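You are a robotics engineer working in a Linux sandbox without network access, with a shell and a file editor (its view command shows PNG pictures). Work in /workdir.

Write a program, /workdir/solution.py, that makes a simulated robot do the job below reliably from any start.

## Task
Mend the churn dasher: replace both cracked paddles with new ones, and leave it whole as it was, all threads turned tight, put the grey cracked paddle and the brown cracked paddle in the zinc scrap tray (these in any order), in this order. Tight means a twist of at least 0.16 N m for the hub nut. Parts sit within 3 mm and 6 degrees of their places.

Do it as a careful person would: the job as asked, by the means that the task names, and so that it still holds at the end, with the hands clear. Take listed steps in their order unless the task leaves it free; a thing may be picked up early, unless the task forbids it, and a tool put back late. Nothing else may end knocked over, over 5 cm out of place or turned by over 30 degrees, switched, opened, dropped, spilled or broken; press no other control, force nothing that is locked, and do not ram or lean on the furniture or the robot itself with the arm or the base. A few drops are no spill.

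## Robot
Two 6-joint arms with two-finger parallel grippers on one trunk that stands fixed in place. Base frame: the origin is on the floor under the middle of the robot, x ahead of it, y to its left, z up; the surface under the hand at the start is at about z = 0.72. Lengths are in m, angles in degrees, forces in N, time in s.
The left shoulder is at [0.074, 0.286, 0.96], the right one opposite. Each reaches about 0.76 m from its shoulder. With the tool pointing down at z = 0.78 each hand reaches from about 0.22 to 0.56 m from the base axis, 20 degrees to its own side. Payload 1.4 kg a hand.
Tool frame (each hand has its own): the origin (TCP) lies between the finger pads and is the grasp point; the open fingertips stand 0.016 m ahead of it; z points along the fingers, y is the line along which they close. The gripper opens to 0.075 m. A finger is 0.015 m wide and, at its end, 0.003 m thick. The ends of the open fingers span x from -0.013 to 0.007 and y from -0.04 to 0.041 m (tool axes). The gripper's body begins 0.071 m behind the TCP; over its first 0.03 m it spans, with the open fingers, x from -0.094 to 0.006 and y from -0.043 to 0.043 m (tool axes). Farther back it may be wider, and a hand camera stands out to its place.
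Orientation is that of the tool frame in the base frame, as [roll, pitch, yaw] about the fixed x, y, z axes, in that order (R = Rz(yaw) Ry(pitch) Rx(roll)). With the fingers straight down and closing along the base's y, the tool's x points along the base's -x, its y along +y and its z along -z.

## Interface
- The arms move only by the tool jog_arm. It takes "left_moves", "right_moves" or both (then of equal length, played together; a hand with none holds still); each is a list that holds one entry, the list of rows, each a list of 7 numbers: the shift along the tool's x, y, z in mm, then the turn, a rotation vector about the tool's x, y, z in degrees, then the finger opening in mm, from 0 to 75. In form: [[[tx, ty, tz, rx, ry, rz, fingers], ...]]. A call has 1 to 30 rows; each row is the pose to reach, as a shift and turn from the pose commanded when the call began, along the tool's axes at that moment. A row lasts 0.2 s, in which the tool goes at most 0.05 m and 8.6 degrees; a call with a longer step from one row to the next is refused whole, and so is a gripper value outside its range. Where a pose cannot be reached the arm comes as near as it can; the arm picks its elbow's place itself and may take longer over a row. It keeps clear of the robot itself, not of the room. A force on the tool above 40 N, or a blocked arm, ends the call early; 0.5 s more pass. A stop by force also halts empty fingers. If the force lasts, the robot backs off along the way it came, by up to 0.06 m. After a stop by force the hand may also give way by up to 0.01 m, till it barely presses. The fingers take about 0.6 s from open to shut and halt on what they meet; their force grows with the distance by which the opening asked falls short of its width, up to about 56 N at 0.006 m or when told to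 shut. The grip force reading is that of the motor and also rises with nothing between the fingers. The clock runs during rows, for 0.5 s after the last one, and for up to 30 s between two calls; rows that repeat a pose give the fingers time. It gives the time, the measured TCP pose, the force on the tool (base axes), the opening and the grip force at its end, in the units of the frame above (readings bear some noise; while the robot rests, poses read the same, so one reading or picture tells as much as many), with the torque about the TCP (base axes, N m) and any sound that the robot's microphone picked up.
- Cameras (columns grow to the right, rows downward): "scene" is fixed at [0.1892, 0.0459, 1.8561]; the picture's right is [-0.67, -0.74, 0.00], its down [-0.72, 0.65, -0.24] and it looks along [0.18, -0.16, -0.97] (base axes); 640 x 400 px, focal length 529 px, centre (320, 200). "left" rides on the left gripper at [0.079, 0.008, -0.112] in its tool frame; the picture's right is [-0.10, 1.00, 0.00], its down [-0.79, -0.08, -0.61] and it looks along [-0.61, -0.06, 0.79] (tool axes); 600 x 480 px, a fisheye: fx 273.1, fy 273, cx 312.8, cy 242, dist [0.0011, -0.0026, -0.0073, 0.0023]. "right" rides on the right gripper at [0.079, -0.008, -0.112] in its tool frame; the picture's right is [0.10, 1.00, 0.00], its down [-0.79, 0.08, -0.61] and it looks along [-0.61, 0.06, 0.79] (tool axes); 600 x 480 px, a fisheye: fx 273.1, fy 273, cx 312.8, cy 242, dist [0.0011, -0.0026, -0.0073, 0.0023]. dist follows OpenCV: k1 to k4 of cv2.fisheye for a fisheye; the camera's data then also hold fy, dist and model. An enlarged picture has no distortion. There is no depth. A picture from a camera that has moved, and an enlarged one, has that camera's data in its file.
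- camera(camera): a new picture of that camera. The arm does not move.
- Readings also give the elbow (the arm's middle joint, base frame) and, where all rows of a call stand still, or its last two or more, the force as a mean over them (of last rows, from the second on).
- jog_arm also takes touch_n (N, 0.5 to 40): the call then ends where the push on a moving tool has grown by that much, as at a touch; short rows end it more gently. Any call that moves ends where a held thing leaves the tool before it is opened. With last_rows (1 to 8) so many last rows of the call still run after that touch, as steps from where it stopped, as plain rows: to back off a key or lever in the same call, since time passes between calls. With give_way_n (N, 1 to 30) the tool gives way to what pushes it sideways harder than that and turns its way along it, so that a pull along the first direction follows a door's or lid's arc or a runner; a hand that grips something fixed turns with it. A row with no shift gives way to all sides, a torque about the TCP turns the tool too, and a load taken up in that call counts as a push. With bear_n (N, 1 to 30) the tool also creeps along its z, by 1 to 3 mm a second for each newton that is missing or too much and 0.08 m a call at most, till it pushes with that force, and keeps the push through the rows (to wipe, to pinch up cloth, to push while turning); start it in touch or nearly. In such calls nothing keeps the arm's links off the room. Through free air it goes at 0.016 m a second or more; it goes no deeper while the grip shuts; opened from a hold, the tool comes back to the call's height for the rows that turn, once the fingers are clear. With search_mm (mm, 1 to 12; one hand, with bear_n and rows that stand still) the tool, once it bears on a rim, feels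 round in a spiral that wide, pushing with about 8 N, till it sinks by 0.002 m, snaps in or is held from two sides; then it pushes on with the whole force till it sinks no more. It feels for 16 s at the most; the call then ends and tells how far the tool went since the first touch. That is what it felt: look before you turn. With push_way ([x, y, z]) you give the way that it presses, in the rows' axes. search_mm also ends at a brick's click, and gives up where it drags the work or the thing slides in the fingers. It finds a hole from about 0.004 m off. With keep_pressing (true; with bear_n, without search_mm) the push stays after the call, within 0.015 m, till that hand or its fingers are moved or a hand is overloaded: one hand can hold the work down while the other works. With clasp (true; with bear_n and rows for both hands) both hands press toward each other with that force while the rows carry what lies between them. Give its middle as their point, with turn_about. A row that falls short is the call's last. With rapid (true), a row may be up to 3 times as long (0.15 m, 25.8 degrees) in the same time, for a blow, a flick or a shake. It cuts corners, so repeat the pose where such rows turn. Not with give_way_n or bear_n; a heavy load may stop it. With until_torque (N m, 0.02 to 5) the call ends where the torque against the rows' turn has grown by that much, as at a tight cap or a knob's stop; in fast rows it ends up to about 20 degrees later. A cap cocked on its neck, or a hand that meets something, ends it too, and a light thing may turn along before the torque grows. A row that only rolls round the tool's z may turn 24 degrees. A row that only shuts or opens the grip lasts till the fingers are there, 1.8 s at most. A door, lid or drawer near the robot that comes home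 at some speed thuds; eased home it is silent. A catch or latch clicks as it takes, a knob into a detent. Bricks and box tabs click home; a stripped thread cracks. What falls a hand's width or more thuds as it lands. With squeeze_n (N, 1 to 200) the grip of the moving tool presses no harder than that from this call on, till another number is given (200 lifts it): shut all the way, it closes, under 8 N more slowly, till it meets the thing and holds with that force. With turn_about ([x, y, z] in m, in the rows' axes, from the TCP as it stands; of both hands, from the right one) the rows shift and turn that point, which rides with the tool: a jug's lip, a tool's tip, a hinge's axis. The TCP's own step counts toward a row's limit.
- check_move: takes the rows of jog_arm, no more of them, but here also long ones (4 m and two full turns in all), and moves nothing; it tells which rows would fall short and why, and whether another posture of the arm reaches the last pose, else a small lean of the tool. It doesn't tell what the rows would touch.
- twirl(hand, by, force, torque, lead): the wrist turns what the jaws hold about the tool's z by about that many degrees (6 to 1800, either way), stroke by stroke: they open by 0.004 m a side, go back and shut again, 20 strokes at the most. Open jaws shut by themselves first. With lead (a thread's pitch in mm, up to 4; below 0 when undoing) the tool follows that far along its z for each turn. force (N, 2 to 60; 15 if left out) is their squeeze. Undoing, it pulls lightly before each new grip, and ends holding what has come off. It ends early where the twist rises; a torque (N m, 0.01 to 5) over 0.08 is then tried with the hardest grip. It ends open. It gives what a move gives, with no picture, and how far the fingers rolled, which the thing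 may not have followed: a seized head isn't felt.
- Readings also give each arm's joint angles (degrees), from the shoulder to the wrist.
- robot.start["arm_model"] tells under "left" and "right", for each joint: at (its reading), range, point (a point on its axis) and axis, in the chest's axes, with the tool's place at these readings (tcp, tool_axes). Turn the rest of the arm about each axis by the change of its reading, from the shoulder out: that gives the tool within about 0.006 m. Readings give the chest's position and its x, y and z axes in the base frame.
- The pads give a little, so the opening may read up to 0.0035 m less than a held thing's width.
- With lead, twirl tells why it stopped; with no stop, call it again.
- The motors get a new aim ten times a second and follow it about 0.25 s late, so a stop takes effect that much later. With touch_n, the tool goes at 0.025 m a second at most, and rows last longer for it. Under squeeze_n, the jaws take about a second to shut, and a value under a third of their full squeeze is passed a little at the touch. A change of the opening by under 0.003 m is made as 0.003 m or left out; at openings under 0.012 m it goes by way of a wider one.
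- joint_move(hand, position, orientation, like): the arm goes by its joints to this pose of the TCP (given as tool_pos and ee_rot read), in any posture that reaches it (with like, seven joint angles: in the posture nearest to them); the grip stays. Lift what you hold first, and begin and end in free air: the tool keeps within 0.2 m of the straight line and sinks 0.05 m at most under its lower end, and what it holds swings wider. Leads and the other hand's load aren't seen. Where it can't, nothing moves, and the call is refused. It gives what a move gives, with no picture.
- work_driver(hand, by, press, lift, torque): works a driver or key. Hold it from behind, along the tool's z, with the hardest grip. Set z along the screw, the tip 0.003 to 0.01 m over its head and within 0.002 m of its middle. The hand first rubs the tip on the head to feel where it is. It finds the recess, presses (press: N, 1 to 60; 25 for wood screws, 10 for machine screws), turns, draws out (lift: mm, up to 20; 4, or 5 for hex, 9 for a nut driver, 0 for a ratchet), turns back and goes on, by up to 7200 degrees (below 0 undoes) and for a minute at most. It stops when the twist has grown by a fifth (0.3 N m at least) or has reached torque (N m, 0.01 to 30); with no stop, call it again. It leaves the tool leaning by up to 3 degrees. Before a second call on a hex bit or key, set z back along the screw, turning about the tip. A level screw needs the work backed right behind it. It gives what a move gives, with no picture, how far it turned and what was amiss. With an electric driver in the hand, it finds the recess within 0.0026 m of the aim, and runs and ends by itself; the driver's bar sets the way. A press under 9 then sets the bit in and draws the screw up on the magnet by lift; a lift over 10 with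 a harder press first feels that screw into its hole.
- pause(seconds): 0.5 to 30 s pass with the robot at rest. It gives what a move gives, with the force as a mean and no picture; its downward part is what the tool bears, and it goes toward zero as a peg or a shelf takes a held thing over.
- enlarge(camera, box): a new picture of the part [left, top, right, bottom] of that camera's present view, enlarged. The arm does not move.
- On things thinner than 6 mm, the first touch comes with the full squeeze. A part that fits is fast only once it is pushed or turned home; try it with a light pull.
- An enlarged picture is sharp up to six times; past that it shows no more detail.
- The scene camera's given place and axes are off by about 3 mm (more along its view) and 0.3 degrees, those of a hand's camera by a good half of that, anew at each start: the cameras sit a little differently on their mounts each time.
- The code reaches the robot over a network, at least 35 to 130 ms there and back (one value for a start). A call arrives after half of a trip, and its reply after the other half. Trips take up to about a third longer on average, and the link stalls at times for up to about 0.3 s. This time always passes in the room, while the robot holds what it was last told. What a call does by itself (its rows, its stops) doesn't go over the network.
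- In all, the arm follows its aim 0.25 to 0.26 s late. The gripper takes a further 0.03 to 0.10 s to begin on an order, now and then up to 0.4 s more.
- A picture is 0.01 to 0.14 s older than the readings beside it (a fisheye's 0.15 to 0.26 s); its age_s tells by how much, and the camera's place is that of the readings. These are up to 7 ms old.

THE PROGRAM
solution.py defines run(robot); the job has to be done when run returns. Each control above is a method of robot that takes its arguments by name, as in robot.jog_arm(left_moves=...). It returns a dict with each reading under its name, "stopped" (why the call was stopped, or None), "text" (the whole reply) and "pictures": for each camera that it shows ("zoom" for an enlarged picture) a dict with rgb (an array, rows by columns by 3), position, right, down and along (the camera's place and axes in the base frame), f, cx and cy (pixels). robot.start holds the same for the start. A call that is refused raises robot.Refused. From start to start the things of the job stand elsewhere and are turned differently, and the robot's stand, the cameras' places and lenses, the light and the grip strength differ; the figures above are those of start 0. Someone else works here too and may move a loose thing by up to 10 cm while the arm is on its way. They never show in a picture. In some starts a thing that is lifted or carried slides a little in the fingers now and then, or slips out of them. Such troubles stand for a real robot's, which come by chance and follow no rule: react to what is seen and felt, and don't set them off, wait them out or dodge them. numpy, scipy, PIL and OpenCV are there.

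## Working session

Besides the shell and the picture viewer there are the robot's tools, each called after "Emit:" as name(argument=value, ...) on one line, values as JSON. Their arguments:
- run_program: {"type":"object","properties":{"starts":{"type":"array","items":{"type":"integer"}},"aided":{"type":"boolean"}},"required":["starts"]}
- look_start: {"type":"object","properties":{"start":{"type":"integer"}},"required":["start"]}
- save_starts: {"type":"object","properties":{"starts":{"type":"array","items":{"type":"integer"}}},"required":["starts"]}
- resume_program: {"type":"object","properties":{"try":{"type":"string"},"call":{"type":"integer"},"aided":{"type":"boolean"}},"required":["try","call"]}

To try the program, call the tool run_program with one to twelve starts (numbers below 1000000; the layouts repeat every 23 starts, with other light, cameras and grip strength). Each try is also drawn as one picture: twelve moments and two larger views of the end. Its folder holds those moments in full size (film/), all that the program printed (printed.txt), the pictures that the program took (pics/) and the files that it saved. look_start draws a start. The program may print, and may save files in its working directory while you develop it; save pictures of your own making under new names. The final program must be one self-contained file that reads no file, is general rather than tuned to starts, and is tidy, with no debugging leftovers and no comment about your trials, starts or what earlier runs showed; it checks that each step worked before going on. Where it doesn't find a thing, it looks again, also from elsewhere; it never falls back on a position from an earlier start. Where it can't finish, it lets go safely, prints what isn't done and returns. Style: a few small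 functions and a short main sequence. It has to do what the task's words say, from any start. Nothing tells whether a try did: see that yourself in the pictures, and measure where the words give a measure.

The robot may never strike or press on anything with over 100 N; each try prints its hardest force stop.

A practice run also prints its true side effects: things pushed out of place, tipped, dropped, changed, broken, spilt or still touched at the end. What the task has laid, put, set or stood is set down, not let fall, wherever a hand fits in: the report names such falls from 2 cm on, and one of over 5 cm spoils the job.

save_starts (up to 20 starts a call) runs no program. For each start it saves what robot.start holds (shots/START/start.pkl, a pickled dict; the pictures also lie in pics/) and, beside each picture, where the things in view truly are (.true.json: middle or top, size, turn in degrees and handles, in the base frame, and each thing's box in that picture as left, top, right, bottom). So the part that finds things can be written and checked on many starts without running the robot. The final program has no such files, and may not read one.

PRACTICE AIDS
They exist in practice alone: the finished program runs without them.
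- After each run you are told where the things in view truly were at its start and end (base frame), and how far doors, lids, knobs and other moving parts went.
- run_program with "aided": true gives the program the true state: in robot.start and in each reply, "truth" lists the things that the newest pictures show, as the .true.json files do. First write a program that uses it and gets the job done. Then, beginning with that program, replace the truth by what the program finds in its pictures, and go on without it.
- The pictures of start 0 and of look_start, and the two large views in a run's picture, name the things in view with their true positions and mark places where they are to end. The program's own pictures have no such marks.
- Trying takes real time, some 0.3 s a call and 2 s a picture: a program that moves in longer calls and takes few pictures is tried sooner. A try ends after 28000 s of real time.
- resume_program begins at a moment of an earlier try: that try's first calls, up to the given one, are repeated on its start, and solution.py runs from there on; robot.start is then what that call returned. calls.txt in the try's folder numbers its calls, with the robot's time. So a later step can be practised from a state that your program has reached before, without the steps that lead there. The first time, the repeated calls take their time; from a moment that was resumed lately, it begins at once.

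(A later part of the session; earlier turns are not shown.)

Emit:
run_program(starts=[240,241,242,243,244,245,246,247,248,249,251,252])

```text
start 240: the program ran to its end; ended at 643 s after 357 calls; force stops 0; side effects: none; picture: runs/026_start240/film.png
truly, at the start (base frame, m): paddle middle [0.376, 0.319, 0.777], turned -2.0 degrees; paddle middle [0.487, -0.212, 0.809], turned -45.0 degrees; paddle middle [0.487, -0.148, 0.809], turned 45.0 degrees; paddle middle [0.374, 0.259, 0.777], turned -2.0 degrees; hub nut middle [0.455, -0.18, 0.866], turned -90.0 degrees; cracked paddle middle [0.423, -0.212, 0.809], turned -135.0 degrees; cracked paddle middle [0.423, -0.148, 0.809], turned 135.0 degrees; scrap tray top [0.408, 0.064, 0.724], turned 79.0 degrees; zinc scrap tray middle [0.408, 0.064, 0.735], turned 79.0 degrees; paddle rest middle [0.375, 0.289, 0.737], turned -92.0 degrees; dasher hub middle [0.455, -0.18, 0.795], turned -90.0 degrees
truly, at the end (base frame, m): paddle middle [0.424, -0.148, 0.809], turned 135.0 degrees; paddle middle [0.487, -0.212, 0.809], turned -45.0 degrees; paddle middle [0.487, -0.148, 0.809], turned 45.0 degrees; paddle middle [0.423, -0.211, 0.809], turned -135.0 degrees; hub nut middle [0.455, -0.18, 0.866], turned -145.0 degrees; cracked paddle middle [0.415, 0.02, 0.73], turned -101.0 degrees; cracked paddle middle [0.43, 0.103, 0.73], turned -101.0 degrees; scrap tray top [0.413, 0.06, 0.724], turned 79.0 degrees; paddle rest middle [0.375, 0.289, 0.737], turned -92.0 degrees; dasher hub middle [0.455, -0.18, 0.795], turned -90.0 degrees
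! 188 332 a part slipped out of the left hand
The dasher is mended and the cracked paddles lie in the tray.
calls 358 t 642.6

start 241: the program ran to its end; ended at 684 s after 393 calls; force stops 0; side effects: none; picture: runs/026_start241/film.png
truly, at the start (base frame, m): paddle middle [0.52, 0.263, 0.777], turned 31.0 degrees; paddle middle [0.587, -0.312, 0.809], turned -45.0 degrees; paddle middle [0.587, -0.248, 0.809], turned 45.0 degrees; paddle middle [0.552, 0.212, 0.777], turned 31.0 degrees; hub nut middle [0.555, -0.28, 0.866], turned -90.0 degrees; cracked paddle middle [0.523, -0.312, 0.809], turned -135.0 degrees; cracked paddle middle [0.523, -0.248, 0.809], turned 135.0 degrees; scrap tray top [0.463, -0.068, 0.724], turned 152.0 degrees; dasher hub middle [0.555, -0.28, 0.795], turned -90.0 degrees; zinc scrap tray middle [0.463, -0.068, 0.735], turned 152.0 degrees; paddle rest middle [0.536, 0.237, 0.737], turned -59.0 degrees
truly, at the end (base frame, m): paddle middle [0.523, -0.248, 0.809], turned 135.0 degrees; paddle middle [0.586, -0.312, 0.809], turned -45.0 degrees; paddle middle [0.587, -0.249, 0.809], turned 45.0 degrees; paddle middle [0.523, -0.312, 0.809], turned -135.0 degrees; hub nut middle [0.555, -0.28, 0.865], turned 66.0 degrees; cracked paddle middle [0.497, -0.092, 0.73], turned 152.0 degrees; cracked paddle middle [0.425, -0.05, 0.73], turned -27.0 degrees; scrap tray top [0.463, -0.067, 0.724], turned 152.0 degrees; dasher hub middle [0.555, -0.28, 0.795], turned -90.0 degrees
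The dasher is mended and the cracked paddles lie in the tray.
calls 394 t 684.4

start 242: the program ran to its end; ended at 640 s after 349 calls; force stops 0; side effects: none; picture: runs/026_start242/film.png
truly, at the start (base frame, m): paddle middle [0.422, 0.362, 0.777], turned 2.0 degrees; paddle middle [0.487, -0.212, 0.809], turned -45.0 degrees; paddle middle [0.487, -0.148, 0.809], turned 45.0 degrees; paddle middle [0.424, 0.302, 0.777], turned 2.0 degrees; hub nut middle [0.455, -0.18, 0.866], turned -90.0 degrees; cracked paddle middle [0.423, -0.212, 0.809], turned -135.0 degrees; cracked paddle middle [0.423, -0.148, 0.809], turned 135.0 degrees; scrap tray top [0.408, 0.068, 0.724], turned -19.0 degrees; paddle rest middle [0.423, 0.332, 0.737], turned -88.0 degrees; dasher hub middle [0.455, -0.18, 0.795], turned -90.0 degrees
truly, at the end (base frame, m): paddle middle [0.424, -0.148, 0.809], turned 135.0 degrees; paddle middle [0.487, -0.212, 0.809], turned -45.0 degrees; paddle middle [0.487, -0.148, 0.809], turned 45.0 degrees; paddle middle [0.423, -0.212, 0.809], turned -135.0 degrees; hub nut middle [0.455, -0.18, 0.865], turned 67.0 degrees; cracked paddle middle [0.371, 0.083, 0.73], turned -19.0 degrees; cracked paddle middle [0.447, 0.062, 0.73], turned 161.0 degrees; scrap tray top [0.408, 0.068, 0.724], turned -19.0 degrees; paddle rest middle [0.423, 0.332, 0.737], turned -88.0 degrees; dasher hub middle [0.455, -0.18, 0.795], turned -90.0 degrees
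The dasher is mended and the cracked paddles lie in the tray.
calls 350 t 640.4

start 243: the program ran to its end; ended at 780 s after 422 calls; force stops 0; side effects: none; picture: runs/026_start243/film.png
truly, at the start (base frame, m): paddle middle [0.387, 0.255, 0.777], turned -8.0 degrees; paddle middle [0.537, -0.162, 0.809], turned -45.0 degrees; paddle middle [0.537, -0.098, 0.809], turned 45.0 degrees; paddle middle [0.378, 0.196, 0.777], turned -8.0 degrees; hub nut middle [0.505, -0.13, 0.866], turned -90.0 degrees; cracked paddle middle [0.473, -0.162, 0.809], turned -135.0 degrees; cracked paddle middle [0.473, -0.098, 0.809], turned 135.0 degrees; scrap tray top [0.636, 0.095, 0.724], turned 179.0 degrees; paddle rest middle [0.382, 0.226, 0.737], turned -98.0 degrees
truly, at the end (base frame, m): paddle middle [0.473, -0.098, 0.809], turned 135.0 degrees; paddle middle [0.537, -0.162, 0.809], turned -45.0 degrees; paddle middle [0.537, -0.098, 0.809], turned 45.0 degrees; paddle middle [0.473, -0.161, 0.809], turned -135.0 degrees; hub nut middle [0.505, -0.13, 0.866], turned 179.0 degrees; cracked paddle middle [0.61, 0.086, 0.742], turned 89.0 degrees; cracked paddle middle [0.619, 0.096, 0.73], turned 121.0 degrees; scrap tray top [0.636, 0.095, 0.724], turned 179.0 degrees; paddle rest middle [0.382, 0.226, 0.737], turned -98.0 degrees
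! 140 268 a part slipped out of the left hand
The dasher is mended and the cracked paddles lie in the tray.
calls 423 t 779.5

start 244: the program ran to its end; ended at 696 s after 414 calls; force stops 0; side effects: none; picture: runs/026_start244/film.png
truly, at the start (base frame, m): paddle middle [0.593, 0.275, 0.777], turned 23.0 degrees; paddle middle [0.537, -0.212, 0.809], turned -45.0 degrees; paddle middle [0.537, -0.148, 0.809], turned 45.0 degrees; paddle middle [0.617, 0.22, 0.777], turned 23.0 degrees; hub nut middle [0.505, -0.18, 0.866], turned -90.0 degrees; cracked paddle middle [0.473, -0.212, 0.809], turned -135.0 degrees; cracked paddle middle [0.473, -0.148, 0.809], turned 135.0 degrees; scrap tray top [0.482, 0.058, 0.724], turned 4.0 degrees
truly, at the end (base frame, m): paddle middle [0.473, -0.148, 0.809], turned 135.0 degrees; paddle middle [0.537, -0.212, 0.809], turned -45.0 degrees; paddle middle [0.537, -0.149, 0.809], turned 45.0 degrees; paddle middle [0.473, -0.212, 0.809], turned -135.0 degrees; hub nut middle [0.505, -0.18, 0.865], turned -178.0 degrees; cracked paddle middle [0.463, 0.054, 0.742], turned -25.0 degrees; cracked paddle middle [0.454, 0.052, 0.73], turned -86.0 degrees; scrap tray top [0.482, 0.058, 0.724], turned 4.0 degrees
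The dasher is mended and the cracked paddles lie in the tray.
calls 415 t 696.0

start 245: the program ran to its end; ended at 670 s after 394 calls; force stops 0; side effects: none; picture: runs/026_start245/film.png
truly, at the start (base frame, m): paddle middle [0.388, 0.266, 0.777], turned -23.0 degrees; paddle middle [0.537, -0.162, 0.809], turned -45.0 degrees; paddle middle [0.537, -0.098, 0.809], turned 45.0 degrees; paddle middle [0.364, 0.211, 0.777], turned -23.0 degrees; hub nut middle [0.505, -0.13, 0.866], turned -90.0 degrees; cracked paddle middle [0.473, -0.162, 0.809], turned -135.0 degrees; cracked paddle middle [0.473, -0.098, 0.809], turned 135.0 degrees; scrap tray top [0.641, 0.08, 0.724], turned -128.0 degrees; paddle rest middle [0.376, 0.238, 0.737], turned -113.0 degrees; dasher hub middle [0.505, -0.13, 0.795], turned -90.0 degrees
truly, at the end (base frame, m): paddle middle [0.474, -0.098, 0.809], turned 135.0 degrees; paddle middle [0.537, -0.162, 0.809], turned -45.0 degrees; paddle middle [0.537, -0.098, 0.809], turned 45.0 degrees; paddle middle [0.473, -0.161, 0.809], turned -135.0 degrees; hub nut middle [0.505, -0.13, 0.866], turned -172.0 degrees; cracked paddle middle [0.682, 0.097, 0.73], turned 52.0 degrees; cracked paddle middle [0.612, 0.049, 0.73], turned 51.0 degrees; scrap tray top [0.641, 0.08, 0.724], turned -128.0 degrees; paddle rest middle [0.375, 0.238, 0.737], turned -113.0 degrees
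The dasher is mended and the cracked paddles lie in the tray.
calls 395 t 670.5

start 246: the program ran to its end; ended at 626 s after 357 calls; force stops 0; side effects: none; picture: runs/026_start246/film.png
truly, at the start (base frame, m): paddle middle [0.371, 0.248, 0.777], turned -30.0 degrees; paddle middle [0.487, -0.312, 0.809], turned -45.0 degrees; paddle middle [0.487, -0.248, 0.809], turned 45.0 degrees; paddle middle [0.341, 0.196, 0.777], turned -30.0 degrees; hub nut middle [0.455, -0.28, 0.866], turned -90.0 degrees; cracked paddle middle [0.423, -0.312, 0.809], turned -135.0 degrees; cracked paddle middle [0.423, -0.248, 0.809], turned 135.0 degrees; scrap tray top [0.352, -0.076, 0.724], turned -20.0 degrees; zinc scrap tray middle [0.352, -0.076, 0.735], turned -20.0 degrees; paddle rest middle [0.356, 0.222, 0.737], turned -120.0 degrees; dasher hub middle [0.455, -0.28, 0.795], turned -90.0 degrees
truly, at the end (base frame, m): paddle middle [0.424, -0.248, 0.809], turned 135.0 degrees; paddle middle [0.487, -0.312, 0.809], turned -45.0 degrees; paddle middle [0.487, -0.248, 0.809], turned 45.0 degrees; paddle middle [0.423, -0.312, 0.809], turned -135.0 degrees; hub nut middle [0.455, -0.28, 0.866], turned -112.0 degrees; cracked paddle middle [0.318, -0.065, 0.73], turned -21.0 degrees; cracked paddle middle [0.403, -0.073, 0.73], turned -20.0 degrees; scrap tray top [0.352, -0.076, 0.724], turned -20.0 degrees; dasher hub middle [0.455, -0.28, 0.795], turned -90.0 degrees; paddle rest middle [0.355, 0.221, 0.737], turned -120.0 degrees; green t-shirt middle [0.411, 0.825, 0.722], its own corners (two of the hem, then the upper outer ends) [[0.18, 0.992, 0.722], [0.18, 0.659, 0.722], [0.526, 0.573, 0.723], [0.526, 1.077, 0.723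]], the middle of its top edge [0.614, 0.825, 0.722], 100% lying open
The dasher is mended and the cracked paddles lie in the tray.
calls 358 t 625.8

start 247: the program ran to its end; ended at 670 s after 389 calls; force stops 0; side effects: none; picture: runs/026_start247/film.png
truly, at the start (base frame, m): paddle middle [0.557, 0.184, 0.777], turned -19.0 degrees; paddle middle [0.587, -0.362, 0.809], turned -45.0 degrees; paddle middle [0.587, -0.298, 0.809], turned 45.0 degrees; paddle middle [0.537, 0.128, 0.777], turned -19.0 degrees; hub nut middle [0.555, -0.33, 0.866], turned -90.0 degrees; cracked paddle middle [0.523, -0.362, 0.809], turned -135.0 degrees; cracked paddle middle [0.523, -0.298, 0.809], turned 135.0 degrees; scrap tray top [0.484, -0.095, 0.724], turned -160.0 degrees; dasher hub middle [0.555, -0.33, 0.795], turned -90.0 degrees; zinc scrap tray middle [0.484, -0.095, 0.735], turned -160.0 degrees; paddle rest middle [0.547, 0.156, 0.737], turned -109.0 degrees
truly, at the end (base frame, m): paddle middle [0.523, -0.298, 0.809], turned 135.0 degrees; paddle middle [0.587, -0.362, 0.809], turned -45.0 degrees; paddle middle [0.587, -0.298, 0.809], turned 45.0 degrees; paddle middle [0.523, -0.362, 0.809], turned -135.0 degrees; hub nut middle [0.555, -0.33, 0.865], turned -107.0 degrees; cracked paddle middle [0.445, -0.109, 0.73], turned 20.0 degrees; cracked paddle middle [0.527, -0.089, 0.73], turned -160.0 degrees; scrap tray top [0.483, -0.095, 0.724], turned -160.0 degrees; dasher hub middle [0.555, -0.33, 0.795], turned -90.0 degrees
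The dasher is mended and the cracked paddles lie in the tray.
calls 390 t 670.2

start 248: the program ran to its end; ended at 616 s after 363 calls; force stops 0; side effects: none; picture: runs/026_start248/film.png
truly, at the start (base frame, m): paddle middle [0.458, 0.239, 0.777], turned 24.0 degrees; paddle middle [0.537, -0.312, 0.809], turned -45.0 degrees; paddle middle [0.537, -0.248, 0.809], turned 45.0 degrees; paddle middle [0.483, 0.185, 0.777], turned 24.0 degrees; hub nut middle [0.505, -0.28, 0.866], turned -90.0 degrees; cracked paddle middle [0.473, -0.312, 0.809], turned -135.0 degrees; cracked paddle middle [0.473, -0.248, 0.809], turned 135.0 degrees; scrap tray top [0.494, -0.006, 0.724], turned 104.0 degrees; dasher hub middle [0.505, -0.28, 0.795], turned -90.0 degrees; zinc scrap tray middle [0.494, -0.006, 0.735], turned 104.0 degrees; paddle rest middle [0.47, 0.212, 0.737], turned -66.0 degrees
truly, at the end (base frame, m): paddle middle [0.474, -0.248, 0.809], turned 135.0 degrees; paddle middle [0.537, -0.312, 0.809], turned -45.0 degrees; paddle middle [0.537, -0.248, 0.809], turned 45.0 degrees; paddle middle [0.473, -0.311, 0.809], turned -135.0 degrees; hub nut middle [0.505, -0.28, 0.866], turned 151.0 degrees; cracked paddle middle [0.489, 0.045, 0.73], turned 102.0 degrees; cracked paddle middle [0.5, -0.04, 0.73], turned 102.0 degrees; scrap tray top [0.498, 0.002, 0.724], turned 102.0 degrees; dasher hub middle [0.505, -0.28, 0.795], turned -90.0 degrees; paddle rest middle [0.47, 0.213, 0.737], turned -66.0 degrees
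The dasher is mended and the cracked paddles lie in the tray.
calls 364 t 615.6

start 249: the program ran to its end; ended at 662 s after 356 calls; force stops 0; side effects: none; picture: runs/026_start249/film.png
truly, at the start (base frame, m): paddle middle [0.54, 0.298, 0.777], turned -2.0 degrees; paddle middle [0.487, -0.212, 0.809], turned -45.0 degrees; paddle middle [0.487, -0.148, 0.809], turned 45.0 degrees; paddle middle [0.538, 0.238, 0.777], turned -2.0 degrees; hub nut middle [0.455, -0.18, 0.866], turned -90.0 degrees; cracked paddle middle [0.423, -0.212, 0.809], turned -135.0 degrees; cracked paddle middle [0.423, -0.148, 0.809], turned 135.0 degrees; scrap tray top [0.513, 0.08, 0.724], turned 158.0 degrees; paddle rest middle [0.539, 0.268, 0.737], turned -92.0 degrees; dasher hub middle [0.455, -0.18, 0.795], turned -90.0 degrees
truly, at the end (base frame, m): paddle middle [0.424, -0.148, 0.809], turned 135.0 degrees; paddle middle [0.487, -0.212, 0.809], turned -45.0 degrees; paddle middle [0.487, -0.148, 0.809], turned 45.0 degrees; paddle middle [0.423, -0.211, 0.809], turned -135.0 degrees; hub nut middle [0.455, -0.18, 0.866], turned -149.0 degrees; cracked paddle middle [0.552, 0.06, 0.73], turned -36.0 degrees; cracked paddle middle [0.477, 0.104, 0.73], turned -21.0 degrees; scrap tray top [0.517, 0.079, 0.724], turned 159.0 degrees; dasher hub middle [0.455, -0.18, 0.795], turned -90.0 degrees
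The dasher is mended and the cracked paddles lie in the tray.
calls 357 t 661.9

start 251: the program ran to its end; ended at 640 s after 363 calls; force stops 0; side effects: none; picture: runs/026_start251/film.png
truly, at the start (base frame, m): paddle middle [0.456, 0.316, 0.777], turned -1.0 degrees; paddle middle [0.487, -0.212, 0.809], turned -45.0 degrees; paddle middle [0.487, -0.148, 0.809], turned 45.0 degrees; paddle middle [0.455, 0.256, 0.777], turned -1.0 degrees; hub nut middle [0.455, -0.18, 0.866], turned -90.0 degrees; cracked paddle middle [0.423, -0.212, 0.809], turned -135.0 degrees; cracked paddle middle [0.423, -0.148, 0.809], turned 135.0 degrees; scrap tray top [0.477, 0.08, 0.724], turned -109.0 degrees; zinc scrap tray middle [0.477, 0.08, 0.735], turned -109.0 degrees; paddle rest middle [0.456, 0.286, 0.737], turned -91.0 degrees; dasher hub middle [0.455, -0.18, 0.795], turned -90.0 degrees
truly, at the end (base frame, m): paddle middle [0.424, -0.148, 0.809], turned 135.0 degrees; paddle middle [0.487, -0.212, 0.809], turned -45.0 degrees; paddle middle [0.487, -0.148, 0.809], turned 45.0 degrees; paddle middle [0.423, -0.212, 0.809], turned -135.0 degrees; hub nut middle [0.455, -0.18, 0.866], turned -140.0 degrees; cracked paddle middle [0.482, 0.119, 0.73], turned -20.0 degrees; cracked paddle middle [0.459, 0.041, 0.73], turned 70.0 degrees; scrap tray top [0.477, 0.08, 0.724], turned -109.0 degrees; paddle rest middle [0.456, 0.286, 0.737], turned -91.0 degrees; dasher hub middle [0.455, -0.18, 0.795], turned -90.0 degrees
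The dasher is mended and the cracked paddles lie in the tray.
calls 364 t 639.9

start 252: the program ran to its end; ended at 816 s after 485 calls; force stops 0; side effects: none; picture: runs/026_start252/film.png
truly, at the start (base frame, m): paddle middle [0.532, 0.409, 0.777], turned 19.0 degrees; paddle middle [0.537, -0.162, 0.809], turned -45.0 degrees; paddle middle [0.537, -0.098, 0.809], turned 45.0 degrees; paddle middle [0.552, 0.352, 0.777], turned 19.0 degrees; hub nut middle [0.505, -0.13, 0.866], turned -90.0 degrees; cracked paddle middle [0.473, -0.162, 0.809], turned -135.0 degrees; cracked paddle middle [0.473, -0.098, 0.809], turned 135.0 degrees; scrap tray top [0.47, 0.082, 0.724], turned 14.0 degrees; zinc scrap tray middle [0.47, 0.082, 0.735], turned 14.0 degrees; paddle rest middle [0.542, 0.38, 0.737], turned -71.0 degrees; dasher hub middle [0.505, -0.13, 0.795], turned -90.0 degrees
truly, at the end (base frame, m): paddle middle [0.473, -0.098, 0.809], turned 135.0 degrees; paddle middle [0.537, -0.162, 0.809], turned -45.0 degrees; paddle middle [0.537, -0.098, 0.809], turned 45.0 degrees; paddle middle [0.473, -0.162, 0.809], turned -135.0 degrees; hub nut middle [0.505, -0.13, 0.865], turned 167.0 degrees; cracked paddle middle [0.425, 0.076, 0.73], turned 13.0 degrees; cracked paddle middle [0.512, 0.099, 0.73], turned -166.0 degrees; scrap tray top [0.472, 0.081, 0.724], turned 13.0 degrees; paddle rest middle [0.542, 0.38, 0.737], turned -71.0 degrees
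! 220 372 the new paddle is not where it was
! 240 412 a part slipped out of the left hand
! 437 743 the fingers missed the grey paddle
The dasher is mended and the cracked paddles lie in the tray.
calls 486 t 816.4
```

```bash
cd /workdir/dev && ls && cat build.sh && mkdir -p old/v11 && cp p*.py old/v11/ && wc -l p*.py
```

```text
ba.py
build.sh
cal.pkl
ck.py
dbg.py
dev.txt
e1.py
e2.py
e3.py
e4.py
e5.py
e6.py
e7.py
e8.py
ed.py
ed6.py
ed7.py
embed.py
items.pkl
items2.pkl
kin.py
ld.py
ld2.py
lg.sh
lib0.py
m1.txt
m2.txt
mock.py
mont.py
o1.txt
o2.txt
old
p1_geo.py
p2_vis.py
p3_arm.py
p4_job.py
p5_do.py
probe.py
rec.py
rp.py
rpall.sh
seq.pkl
sub.py
t1.py
t10.py
t11.py
t12.py
t13.py
t14.py
t15.py
t16.py
t17.py
t18.py
t19.py
t2.py
t20.py
t21.py
t22.py
t23.py
t24.py
t25.py
t26.py
t27.py
t28.py
t29.py
t3.py
t30.py
t31.py
t32.py
t33.py
t34.py
t35.py
t36.py
t37.py
t38.py
t4.py
t40.py
t41.py
t42.py
t43.py
t44.py
t45.py
t46.py
t47.py
t48.py
t49.py
t5.py
t50.py
t51.py
t52.py
t53.py
t54.py
t55.py
t56.py
t57.py
t58.py
t59.py
t6.py
t60.py
t61.py
t62.py
t63.py
t64.py
t65.py
t7.py
t8.py
t9.py
vis0.py
x0.py
x1.py
#!/bin/sh
cd /workdir/dev; cat p1_geo.py p2_vis.py p3_arm.py p4_job.py p5_do.py "$@" > ../solution.py; python3 -m py_compile ../solution.py && echo built
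  261 p1_geo.py
  202 p2_vis.py
  261 p3_arm.py
  249 p4_job.py
  445 p5_do.py
   26 probe.py
 1444 total
```

```bash
cd /workdir/dev && ./build.sh && awk 'length>120' ../solution.py | wc -l && sed -n 1,465p ../solution.py
```

```text
built
0
"""Mends the churn dasher, then lays the cracked paddles in the scrap tray.

Things are found by fitting their edges to the pictures, and each look through a
hand's camera also refines that arm's calibration. A part that no single grasp can
take to its goal is set down on the table on the way and grasped anew.
Lengths are in m, angles in degrees, and a pose is a 4 x 4 matrix.
"""
from collections import namedtuple
from itertools import product

import cv2
import numpy as np
from numpy.linalg import inv, norm, solve
from scipy.spatial import ConvexHull
from scipy.spatial.transform import Rotation

TABLE = 0.72
HUB_TOP, STUD_TOP = 0.1343, 0.150
NUT_HEIGHT, NUT_FLANGE, NUT_PITCH, THREAD = 0.024, 0.0065, 0.00125, 0.008
UP = np.array([0.0, 0.0, 1.0])


class Trouble(Exception):
    """A step did not work."""


# ---------------------------------------------------------------- poses

def shift(x=0.0, y=0.0, z=0.0):
    point = np.stack(np.broadcast_arrays(x, y, z), -1)
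    pose = np.zeros(point.shape[:-1] + (4, 4)) + np.eye(4)
    pose[..., :3, 3] = point
    return pose


def turn(axis, degrees):
    i, j = {"x": (1, 2), "y": (2, 0), "z": (0, 1)}[axis]
    cos, sin = np.cos(np.radians(degrees)), np.sin(np.radians(degrees))
    pose = np.zeros(np.shape(degrees) + (4, 4)) + np.eye(4)
    pose[..., i, i], pose[..., i, j], pose[..., j, i], pose[..., j, j] = cos, -sin, sin, cos
    return pose


def to_pose(vector):
    """The pose for a shift and a rotation vector (radians)."""
    pose = np.eye(4)
    pose[:3, :3], pose[:3, 3] = cv2.Rodrigues(np.array(vector[3:], float))[0], vector[:3]
    return pose


def to_vector(pose):
    return np.concatenate([pose[..., :3, 3], Rotation.from_matrix(pose[..., :3, :3]).as_rotvec()], -1)


def moved(pose, points):
    return points @ np.swapaxes(pose[..., :3, :3], -1, -2) + pose[..., None, :3, 3]


def apart(a, b):
    """The distance and the angle between two poses."""
    gap = inv(a) @ b
    cos = (np.trace(gap, axis1=-2, axis2=-1) - 2) / 2
    return norm(gap[..., :3, 3], axis=-1), np.degrees(np.arccos(cos.clip(-1, 1)))


def alike(a, b, distance, angle):
    gaps = apart(a, b)
    return (gaps[0] < distance) & (gaps[1] < angle)


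def spread(shifts, degrees):
    """A pose's covariance from its deviations along and about each axis."""
    return np.diag(np.r_[np.ones(3) * shifts, np.ones(3) * np.radians(degrees)] ** 2)


def adjoint(pose):
    """Takes a small motion given in the frame `pose` to the parent frame."""
    axes = pose[:3, :3]
    return np.block([[axes, np.cross(pose[:3, 3], axes.T).T], [np.zeros((3, 3)), axes]])


def seen_from(frame, covariance):
    return adjoint(frame) @ covariance @ adjoint(frame).T


def upright(pose, shifts, degrees):
    """The covariance of a pose that is unsure by this much along and about the base's axes."""
    return seen_from(inv(pose) @ shift(*pose[:3, 3]), spread(shifts, degrees))


def grid(xs, ys, yaws, stances=(np.eye(4),)):
    """Each stance at each place and heading."""
    x, y, yaw = np.meshgrid(xs, ys, yaws)
    return ((shift(x, y) @ turn("z", yaw)).reshape(-1, 1, 4, 4) @ stances).reshape(-1, 4, 4)


def hand_pose(point, yaw, lean):
    """Fingers down, camera toward `yaw`, the wrist leaning to the camera's side."""
    return shift(*point) @ turn("z", yaw) @ turn("x", 180) @ turn("y", -lean)


# ---------------------------------------------------------------- shapes

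# marks: rows of a point on an edge, the edge's direction and its two faces' normals
# smooth: marks that show only on the outline; solids: convex bodies that hide marks
Shape = namedtuple("Shape", "marks smooth solids")


def solid(corners):
    planes = np.unique(ConvexHull(corners).equations.round(6), axis=0)
    return Shape(np.zeros((0, 4, 3)), np.zeros(0, bool), [planes])


def block(outline, bottom, top):
    return solid([(x, y, z) for x, y in outline[::1 + len(outline) // 20] for z in (bottom, top)])


def edges(outline, bottom, top, which="top bottom sides", round_=False, pace=0.004):
    """Marks along the edges of an upright prism."""
    outline = np.c_[outline, np.zeros(len(outline))]
    sides = np.roll(outline, -1, 0) - outline
    normals = np.cross(sides, UP) / norm(sides, axis=1)[:, None]
    marks, smooth = [], []
    for k, (corner, side, normal) in enumerate(zip(outline, sides, normals)):
        lines = {"top": (corner + top * UP, side, UP),
                 "bottom": (corner + bottom * UP, side, -UP),
                 "sides": (corner + bottom * UP, (top - bottom) * UP, normals[k - 1])}
        for name in which.split():
            start, line, other = lines[name]
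            count = max(1, round(norm(line) / min(pace, pace if round_ else norm(line) / 5)))
            marks += [(start + line * (i + 1) / (count + 1), line / norm(line), normal, other)
                      for i in range(count)]
            smooth += [round_ and name == "sides"] * count
    return Shape(np.array(marks), np.array(smooth), [])


def prism(outline, bottom, top, *args, **options):
    return join(edges(outline, bottom, top, *args, **options), block(outline, bottom, top))


def ring(radius, count=12):
    """The edge of a hole in a face that looks up."""
    points = np.c_[circle(1, count), np.zeros(count)]
    marks = [(radius * point, np.cross(UP, point), UP, UP) for point in points]
    return Shape(np.array(marks), np.zeros(count, bool), [])


def circle(radius, count):
    angles = np.arange(count) * 2 * np.pi / count
    return radius * np.c_[np.cos(angles), np.sin(angles)]


def strip(x0, x1, width):
    return [(x0, -width / 2), (x1, -width / 2), (x1, width / 2), (x0, width / 2)]


def mirrored(half):
    return [(x, -y) for x, y in half] + half[::-1]


def rounded(length, width, radius):
    centres = np.array(strip(radius - length / 2, length / 2 - radius, width - 2 * radius))
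    arc = circle(radius, 12)
    return [centres[k] + arc[(6 + 3 * k + i) % 12] for k in range(4) for i in range(4)]


def put(pose, shape):
    marks = shape.marks @ pose[:3, :3].T
    marks[:, 0] += pose[:3, 3]
    return Shape(marks, shape.smooth, [planes @ inv(pose) for planes in shape.solids])


def join(*shapes):
    return Shape(np.concatenate([shape.marks for shape in shapes]),
                 np.concatenate([shape.smooth for shape in shapes]),
                 [planes for shape in shapes for planes in shape.solids])


def blank(shape):
    """The shape as something that only hides other things."""
    return Shape(shape.marks[:0], shape.smooth[:0], shape.solids)


# ---------------------------------------------------------------- the things of the job

# boxes: poses and half sizes of what a hand must keep clear of
# stances: how it rests on the table; leans: roughly how it may rest against something
# twins: turns that leave it looking the same
Kind = namedtuple("Kind", "shape boxes stances twins grasps leans", defaults=[(), ()])
Grasp = namedtuple("Grasp", "pose opening width cost")

TONGUE = [(-0.0312, 0.0058), (-0.0267, 0.0058), (-0.0267, 0.003), (-0.0161, 0.003)]
BLADE = strip(-0.0161, 0.0325, 0.009)
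SLOT = [(0.026, 0.005), (0.0202, 0.005), (0.0202, 0.0082), (0.012, 0.0082)]
BODY = [np.linalg.matrix_power([[0, -1], [1, 0]], k) @ corner
        for k in range(4) for corner in [(0.026, -0.026)] + mirrored(SLOT)]


def nut_grasp(lean):
    return hand_pose((0, 0, 0.021), 0, lean) @ shift(z=-0.007)


# A paddle's frame is at its middle, with its T-shaped tongue toward -x.
# It stands on an end, lies on a face or, after a fall, may rest on a long edge.
PADDLE = Kind(
    join(edges(mirrored(TONGUE + [(-0.0161, 0.0045), (0.0325, 0.0045)]), -0.045, 0.045, "top bottom"),
         *[edges(mirrored([end]), -0.045, 0.045, "top bottom", pace=0.0009) for end in (TONGUE[0], BLADE[2])],
         prism(strip(-0.0325, -0.026, 0.015), -0.035, 0.035, "sides"),
         prism(BLADE, -0.045, 0.045, "sides"),
         block(strip(-0.0312, -0.0267, 0.0116), -0.045, 0.045),
         block(strip(-0.0267, -0.0161, 0.006), -0.045, 0.045),
         *[put(shift(0.0095, -side * 0.0045, z) @ turn("x", side * 90), ring(0.0078))
           for side in (-1, 1) for z in (-0.025, 0, 0.025)]),
    [(shift(), (0.0325, 0.0075, 0.045))],
    np.array([shift(z=0.045), *(shift(z=0.006) @ turn("x", [90, -90]) @ turn("z", [-3, 3])),
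              *(shift(z=0.032) @ turn("y", [90, -90]))]),
    turn("x", [0, 180]),
    [Grasp(hand_pose((0.004, 0, 0.031), yaw, lean), 36, 0.011, min(abs(lean - 20) / 80, 0.8))
     for yaw in (0, 180) for lean in (-68, -45, 0, 10, 20, 30, 40, 68)]
    + [Grasp(hand_pose((x, 0, 0.034), yaw, -36), 36, 0.011, 0.85) for x, yaw in ((-0.008, 0), (0.02, 180))]
    + [Grasp(hand_pose((0, -0.006 * np.sign(yaw * lean), 0.02), yaw, lean) @ shift(z=-0.016),
             75, 0.065, 0.3) for yaw in (-90, 90) for lean in (-90, -72, -62, -50, 62, 72, 90)],
    [shift(z=0.023) @ turn(axis, lean) @ turn("x", 90) for axis in "xy" for lean in (-25, 25)])
NUT = Kind(
    join(prism(circle(0.027, 48), 0, NUT_FLANGE, round_=True),
         prism(circle(0.0157, 30), NUT_FLANGE, NUT_HEIGHT, round_=True),
         put(shift(z=NUT_HEIGHT), ring(0.0041)), put(turn("x", 180), ring(0.0041))),
    [(shift(z=NUT_HEIGHT / 2), (0.026, 0.026, NUT_HEIGHT / 2))],
    shift(z=[0]), turn("z", np.arange(0, 360, 15)),
    [Grasp(nut_grasp(lean), 60, 0.031, abs(lean - 18) / 40) for lean in (8, 18, 26)])
HUB = Kind(
    join(prism(rounded(0.109, 0.109, 0.004), 0, 0.018, round_=True, pace=0.008),
         prism(circle(0.0363, 40), 0.038, 0.044, "top", round_=True),
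         prism(circle(0.004, 10), HUB_TOP, STUD_TOP, "sides", round_=True, pace=0.002),
         put(turn("z", 45), join(edges(BODY, 0, HUB_TOP, "top", round_=True, pace=0.002),
                                 prism(strip(-0.026, 0.026, 0.052), 0.044, HUB_TOP, "bottom sides")))),
    [(shift(z=0.01), (0.055, 0.055, 0.01)), (shift(z=0.075), (0.004, 0.004, 0.075)),
     (turn("z", 45) @ shift(z=HUB_TOP / 2), (0.026, 0.026, HUB_TOP / 2))],
    shift(z=[0]), turn("z", [0, 90, 180, 270]))
REST = Kind(
    join(prism(strip(-0.0416, 0.0416, 0.128), 0, 0.011),
         *[put(shift(y=y + side), prism(strip(-0.0115, 0.0355, 0.0085), 0.011, 0.033, "top sides"))
           for y in (-0.03, 0.03) for side in (-0.0094, 0.0094)]),
    [(shift(z=0.006), (0.042, 0.065, 0.006)), (shift(0.012, 0, 0.017), (0.024, 0.044, 0.017))],
    shift(z=[0]), shift(z=[0]))
TRAY = Kind(
    join(edges(rounded(0.2, 0.15, 0.014), 0, 0.03, "top", round_=True, pace=0.006),
         edges(rounded(0.19, 0.14, 0.012), 0, 0.03, "bottom", round_=True, pace=0.006),
         block(rounded(0.186, 0.136, 0.012), 0, 0.004),
         *[put(wall, block(strip(-0.001, 0.001, length), 0, 0.029))
           for wall, length in [(shift(x), 0.13) for x in (-0.097, 0.097)]
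           + [(shift(y=y) @ turn("z", 90), 0.18) for y in (-0.072, 0.072)]]),
    [(shift(z=0.002), (0.1, 0.075, 0.002))]
    + [(shift(x, 0, 0.015), (0.003, 0.075, 0.015)) for x in (-0.097, 0.097)]
    + [(shift(0, y, 0.015), (0.1, 0.003, 0.015)) for y in (-0.072, 0.072)],
    shift(z=[0]), turn("z", [0, 180]))

HUB_SLOTS = turn("z", [45, 135, 225, 315]) @ shift(0.0453, 0, 0.089)
REST_SLOTS = shift(-0.0005, [-0.03, 0.03], 0.0565)
NUT_SEAT = shift(z=HUB_TOP)
TRAY_FLOOR = shift(z=0.004)


# ---------------------------------------------------------------- pictures

Fit = namedtuple("Fit", "pose score covariance surprise")


def picture_pose(picture):
    pose = shift(*picture["position"])
    axes = np.c_[picture["right"], picture["down"], picture["along"]]
    pose[:3, :3] = Rotation.from_matrix(axes).as_matrix()
    return pose


def enlarged(robot, camera, pixels):
    """An enlarged picture of the part of a camera's view that holds these pixels."""
    lens = robot.start["pictures"][camera]
    size, centre = lens["rgb"].shape[1::-1], (lens["cx"], lens["cy"])
    middle, half = (pixels.min(0) + pixels.max(0)) / 2, np.ptp(pixels, axis=0).max() / 2 + 12
    low = np.clip(middle - half, 0, np.subtract(size, 60))
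    corners = np.array([low, np.clip(middle + half, low + 60, size)]) - centre
    if camera != "scene":  # a fisheye's rim would make the picture coarse
        corners *= min(1, lens["f"] / norm(abs(corners).max(0)))
    return robot.enlarge(camera=camera, box=[int(v) for v in (centre + corners).flat])["pictures"]["zoom"]


def in_sight(points, solids, eye):
    """Which of the points none of the solids hides from `eye`."""
    planes = np.concatenate(solids)
    firsts = np.cumsum([0] + [len(s) for s in solids[:-1]])
    near = points @ planes[:, :3].T + planes[:, 3] + 2e-4
    fall = near - (planes[:, :3] @ eye + planes[:, 3] + 2e-4)
    crossing = near / np.where(np.abs(fall) < 1e-12, -1e-12, fall)
    enters = np.maximum.reduceat(np.where(fall > 1e-12, crossing, 0), firsts, axis=1)
    leaves = np.minimum.reduceat(np.where(fall > 1e-12, 1, crossing), firsts, axis=1)
    return (enters.clip(0) >= leaves.clip(None, 1)).all(1)


def best(fits):
    return max(fits, key=lambda fit: fit.score - 0.004 * fit.surprise)


class View:
    """A picture without distortion, its camera's pose and what hides things in it."""

    def __init__(self, picture, pose, cover):
        self.rgb, self.pose, self.cover = picture["rgb"], pose, cover
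        self.focal, self.centre = picture["f"], np.array([picture["cx"], picture["cy"]]) - 0.5
        self.size = np.array(self.rgb.shape[1::-1])
        self.image = cv2.GaussianBlur(np.log(self.rgb.astype(np.float32) + 12), (0, 0), 0.8)
        self.maps = {}
        self.wary = False  # for a lost thing: most of it has to show, and marks that crowd count once
        self.vacant = lambda pose: True  # whether a search may put a thing there

    def pixels(self, points):
        return points[:, :2] / points[:, 2:].clip(0.01) * self.focal + self.centre

    def colours(self, poses):
        """The picture's colours, on a log scale, at the origins of these poses."""
        pixels = self.pixels((inv(self.pose) @ poses)[..., :3, 3].reshape(-1, 3))
        x, y = pixels.round().astype(int).clip(0, self.size - 1).T
        return self.image[y, x].reshape(*poses.shape[:-2], 3)

    def marks(self, shape, pose):
        """The marks of a shape that show, and how many are needed for a full score."""
        eye = (inv(pose) @ self.pose)[:3, 3]
        facing = np.einsum("nkd,nd->nk", shape.marks[:, 2:], eye - shape.marks[:, 0]) > 0
        marks = shape.marks[np.where(shape.smooth, facing[:, 0] != facing[:, 1], facing.any(1))]
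        marks = marks[in_sight(marks[:, 0], shape.solids, eye)]
        if self.wary:
            points = moved(inv(self.pose) @ pose, marks[:, 0])
            cells = (points[:, :2] / points[:, 2:] * points[:, 2].mean() / 0.004).round()
            marks = marks[np.unique(cells @ (1, 1000), return_index=True)[1]]
        shown = in_sight(moved(pose, marks[:, 0]), self.cover.solids, self.pose[:3, 3])
        return marks[shown], (0.8 if self.wary else 0.35) * len(marks)

    def project(self, marks, pose, border=4):
        """The marks in the camera's frame, their pixels and the edges' normals there."""
        seen = inv(self.pose) @ pose
        points = moved(seen, marks[:, 0])
        pixels = self.pixels(points)
        along = self.pixels(points + 1e-3 * marks[:, 1] @ seen[:3, :3].T) - pixels
        length = norm(along, axis=1) + 1e-9
        keep = ((pixels > border) & (pixels < self.size - 1 - border)).all(1)
        keep &= (points[:, 2] > 0.02) & (length * points[:, 2] > 2.5e-4 * self.focal)
        return points[keep], pixels[keep], (along[:, ::-1] * (1, -1) / length[:, None])[keep]

    def edges(self, pixels, normals, reach):
        """How far along each normal the picture's edge lies, and how clear it is."""
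        step = max(1.0, reach / 3)
        count = int(3 * reach / step) + 4
        across = np.arange(-count, count + 1) * step
        along = normals[:, ::-1] * (1, -1)
        grid = (pixels[:, None, None] + normals[:, None, None] * across[:, None, None]
                + along[:, None, None] * np.arange(-3, 4)[:, None]).astype(np.float32)
        colours = cv2.remap(self.image, grid.reshape(len(pixels), -1, 2), None, cv2.INTER_LINEAR,
                            borderMode=cv2.BORDER_REPLICATE).reshape(*grid.shape[:3], 3).mean(2)
        change = norm(colours[:, 2:] - colours[:, :-2], axis=2)
        before, here, after = change[:, :-2], change[:, 1:-1], change[:, 2:]
        peak = (here >= before) & (here > after)
        bend = np.where(peak, before - 2 * here + after, -1)
        offsets = across[2:-2] + step * 0.5 * (before - after) / bend
        grain = 0.04 + 1.5 * np.percentile(change, 30, axis=1)[:, None]
        weights = peak * here ** 2 / (here ** 2 + grain ** 2) * np.exp(-0.5 * (offsets / reach) ** 2)
        total = weights.sum(1)
        return (weights * offsets).sum(1) / (total + 1e-9), total / (total + 0.3), weights.max(1)

    def score(self, matches, normals, needed):
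        """The share of marks that meet an edge; when wary, of those in the direction where it is least."""
        ways = (normals @ np.linalg.eigh(normals.T @ normals)[1]) ** 2 if self.wary else np.ones((len(normals), 1))
        totals = 10 / ways.shape[1] + ways.sum(0) * max(1, needed / len(normals))
        return np.tensordot(matches, (ways / totals).astype(matches.dtype), (0, 0)).min(-1)

    def fit(self, shape, pose, expected, prior):
        """Draws the shape's pose onto the picture's edges; `prior` is its covariance about the expected one."""
        start, stiffness = inv(expected), inv(prior)
        for k, reach in enumerate((10, 7, 5, 4, 3, 2, 2, 1.5, 1.2, 1, 1)):
            if k % 4 == 0:
                marks, needed = self.marks(shape, pose)
            points, pixels, normals = self.project(marks, pose)
            if len(points) < 20:
                return Fit(pose, 0.0, prior, 0.0)
            offsets, weights, clear = self.edges(pixels, normals, reach)
            slope = np.c_[normals, -(normals * points[:, :2]).sum(1) / points[:, 2]]
            slope *= self.focal / points[:, 2:]
            jacobian = np.c_[slope, np.cross(points, slope)] @ adjoint(inv(self.pose) @ pose)
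            weighted = jacobian.T * weights / (5 * reach ** 2)
            information = weighted @ jacobian + stiffness
            pull = weighted @ offsets - stiffness @ to_vector(start @ pose)
            pose = pose @ to_pose(solve(information, pull))
        gap = to_vector(start @ pose)
        return Fit(pose, self.score(clear, normals, needed), inv(information), gap @ stiffness @ gap)

    def edge_maps(self, cell):
        """Coarse maps of edge strength for twelve directions."""
        if cell not in self.maps:
            smooth = cv2.GaussianBlur(self.image, (0, 0), 0.45 * cell)
            dx, dy = cv2.Scharr(smooth, -1, 1, 0) / 16, cv2.Scharr(smooth, -1, 0, 1) / 16
            xx, yy, xy = (dx * dx).sum(2), (dy * dy).sum(2), (dx * dy).sum(2)
            strength = np.sqrt(np.hypot(xx - yy, 2 * xy))
            strength /= strength + 0.03 + cv2.blur(strength, (8 * cell, 8 * cell))
            angle = np.arctan2(2 * xy, xx - yy)
            maps = [cv2.GaussianBlur(strength * np.cos(angle - k * np.pi / 6).clip(0) ** 2,
                                     (0, 0), 0.6 * cell)[::cell, ::cell] for k in range(12)]
            self.maps[cell] = np.pad(maps - np.mean(maps, 0), ((0, 0), (60, 60), (60, 60)))
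        return self.maps[cell]

    def slide(self, shape, pose, reach, cell):
        """Slides a thing over the table, within reach, to where its outline matches best."""
        marks, needed = self.marks(shape, pose)
        points, pixels, normals = self.project(marks, pose, -10 * cell)
        if len(points) < 20:
            return -1.0, pose
        middle, maps = points.mean(0), self.edge_maps(cell)
        span = min(48, int(reach * self.focal / middle[2] / cell) + 1)
        windows = np.lib.stride_tricks.sliding_window_view(maps, (2 * span + 1,) * 2, (1, 2))
        way = np.round(np.arctan2(normals[:, 1], normals[:, 0]) * 12 / np.pi).astype(int) % 12
        left, top = (np.round(pixels / cell).astype(int) + 60 - span).T
        match = self.score(windows[way, top, left], normals, needed)
        peak = np.unravel_index(match.argmax(), match.shape)
        offset = (np.array(peak[::-1]) - span) * cell * middle[2] / self.focal
        old, new = np.array([middle, middle + (*offset, 0)]) @ self.pose[:3, :3].T
        return match[peak], shift(*new * (old[2] * new[2] + 1e-3) / (new[2] ** 2 + 1e-3) - old) @ pose

    def search(self, shape, poses, reach, keep):
        """The likeliest poses of a thing, each at the height of one of these and near it."""
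        step = 1 if self.wary else 1 + len(shape.marks) // 400
        shape = Shape(shape.marks[::step], shape.smooth[::step], shape.solids)
        distance = norm(poses[:, :3, 3].mean(0) - self.pose[:3, 3])
        cell = int(np.clip(0.0025 * self.focal / distance, 2, 6))
        for count in (4 * keep, keep):
            found, poses = [self.slide(shape, pose, reach, cell) for pose in poses], []
            near = min(reach / 4, 0.006)
            for _, pose in sorted(found, key=lambda entry: -entry[0]):
                wanted = len(poses) < count and not any(alike(pose, other, near, 1200 * near) for other in poses)
                if wanted and self.vacant(pose):
                    poses.append(pose)
            reach = min(reach, 0.025)
        return poses

    def ranges(self, pose):
        """Small shifts of a thing along the line of sight, where a fit is least sure."""
        return shift(*np.outer(pose[:3, 3] - self.pose[:3, 3], (0, -0.02, 0.02, -0.045, 0.045)))

    def fits(self, shape, starts, prior):
        """A fit from each start, the first being the expected pose, and from the best of them at other ranges."""
        fits = [self.fit(shape, start, starts[0], prior) for start in starts]
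        others = self.ranges(starts[0])[1:] @ best(fits).pose
        return fits + [self.fit(shape, start, starts[0], prior) for start in others]

    def locate(self, shape, poses, prior, reach):
        """The best fit of a thing that lies within reach of one of these poses."""
        starts = self.search(shape, (self.ranges(poses[0])[:, None] @ poses).reshape(-1, 4, 4), reach, 6)
        return best(self.fits(shape, [poses[0], *starts], prior))

    def tilted(self, shape, fit):
        """A fit at another tilt if that is clearly better, else the same one."""
        middle, tilts = shift(*fit.pose[:3, 3]), (0, -6, 6, -12, 12)
        turns = turn("x", tilts)[:, None, None] @ turn("y", tilts)[:, None] @ turn("z", (0, -5, 5))
        poses = middle @ turns.reshape(-1, 4, 4) @ inv(middle) @ fit.pose
        other = self.locate(shape, poses, upright(fit.pose, 0.01, 10), 0.01)
        return other if other.score > fit.score + 0.04 else fit
```

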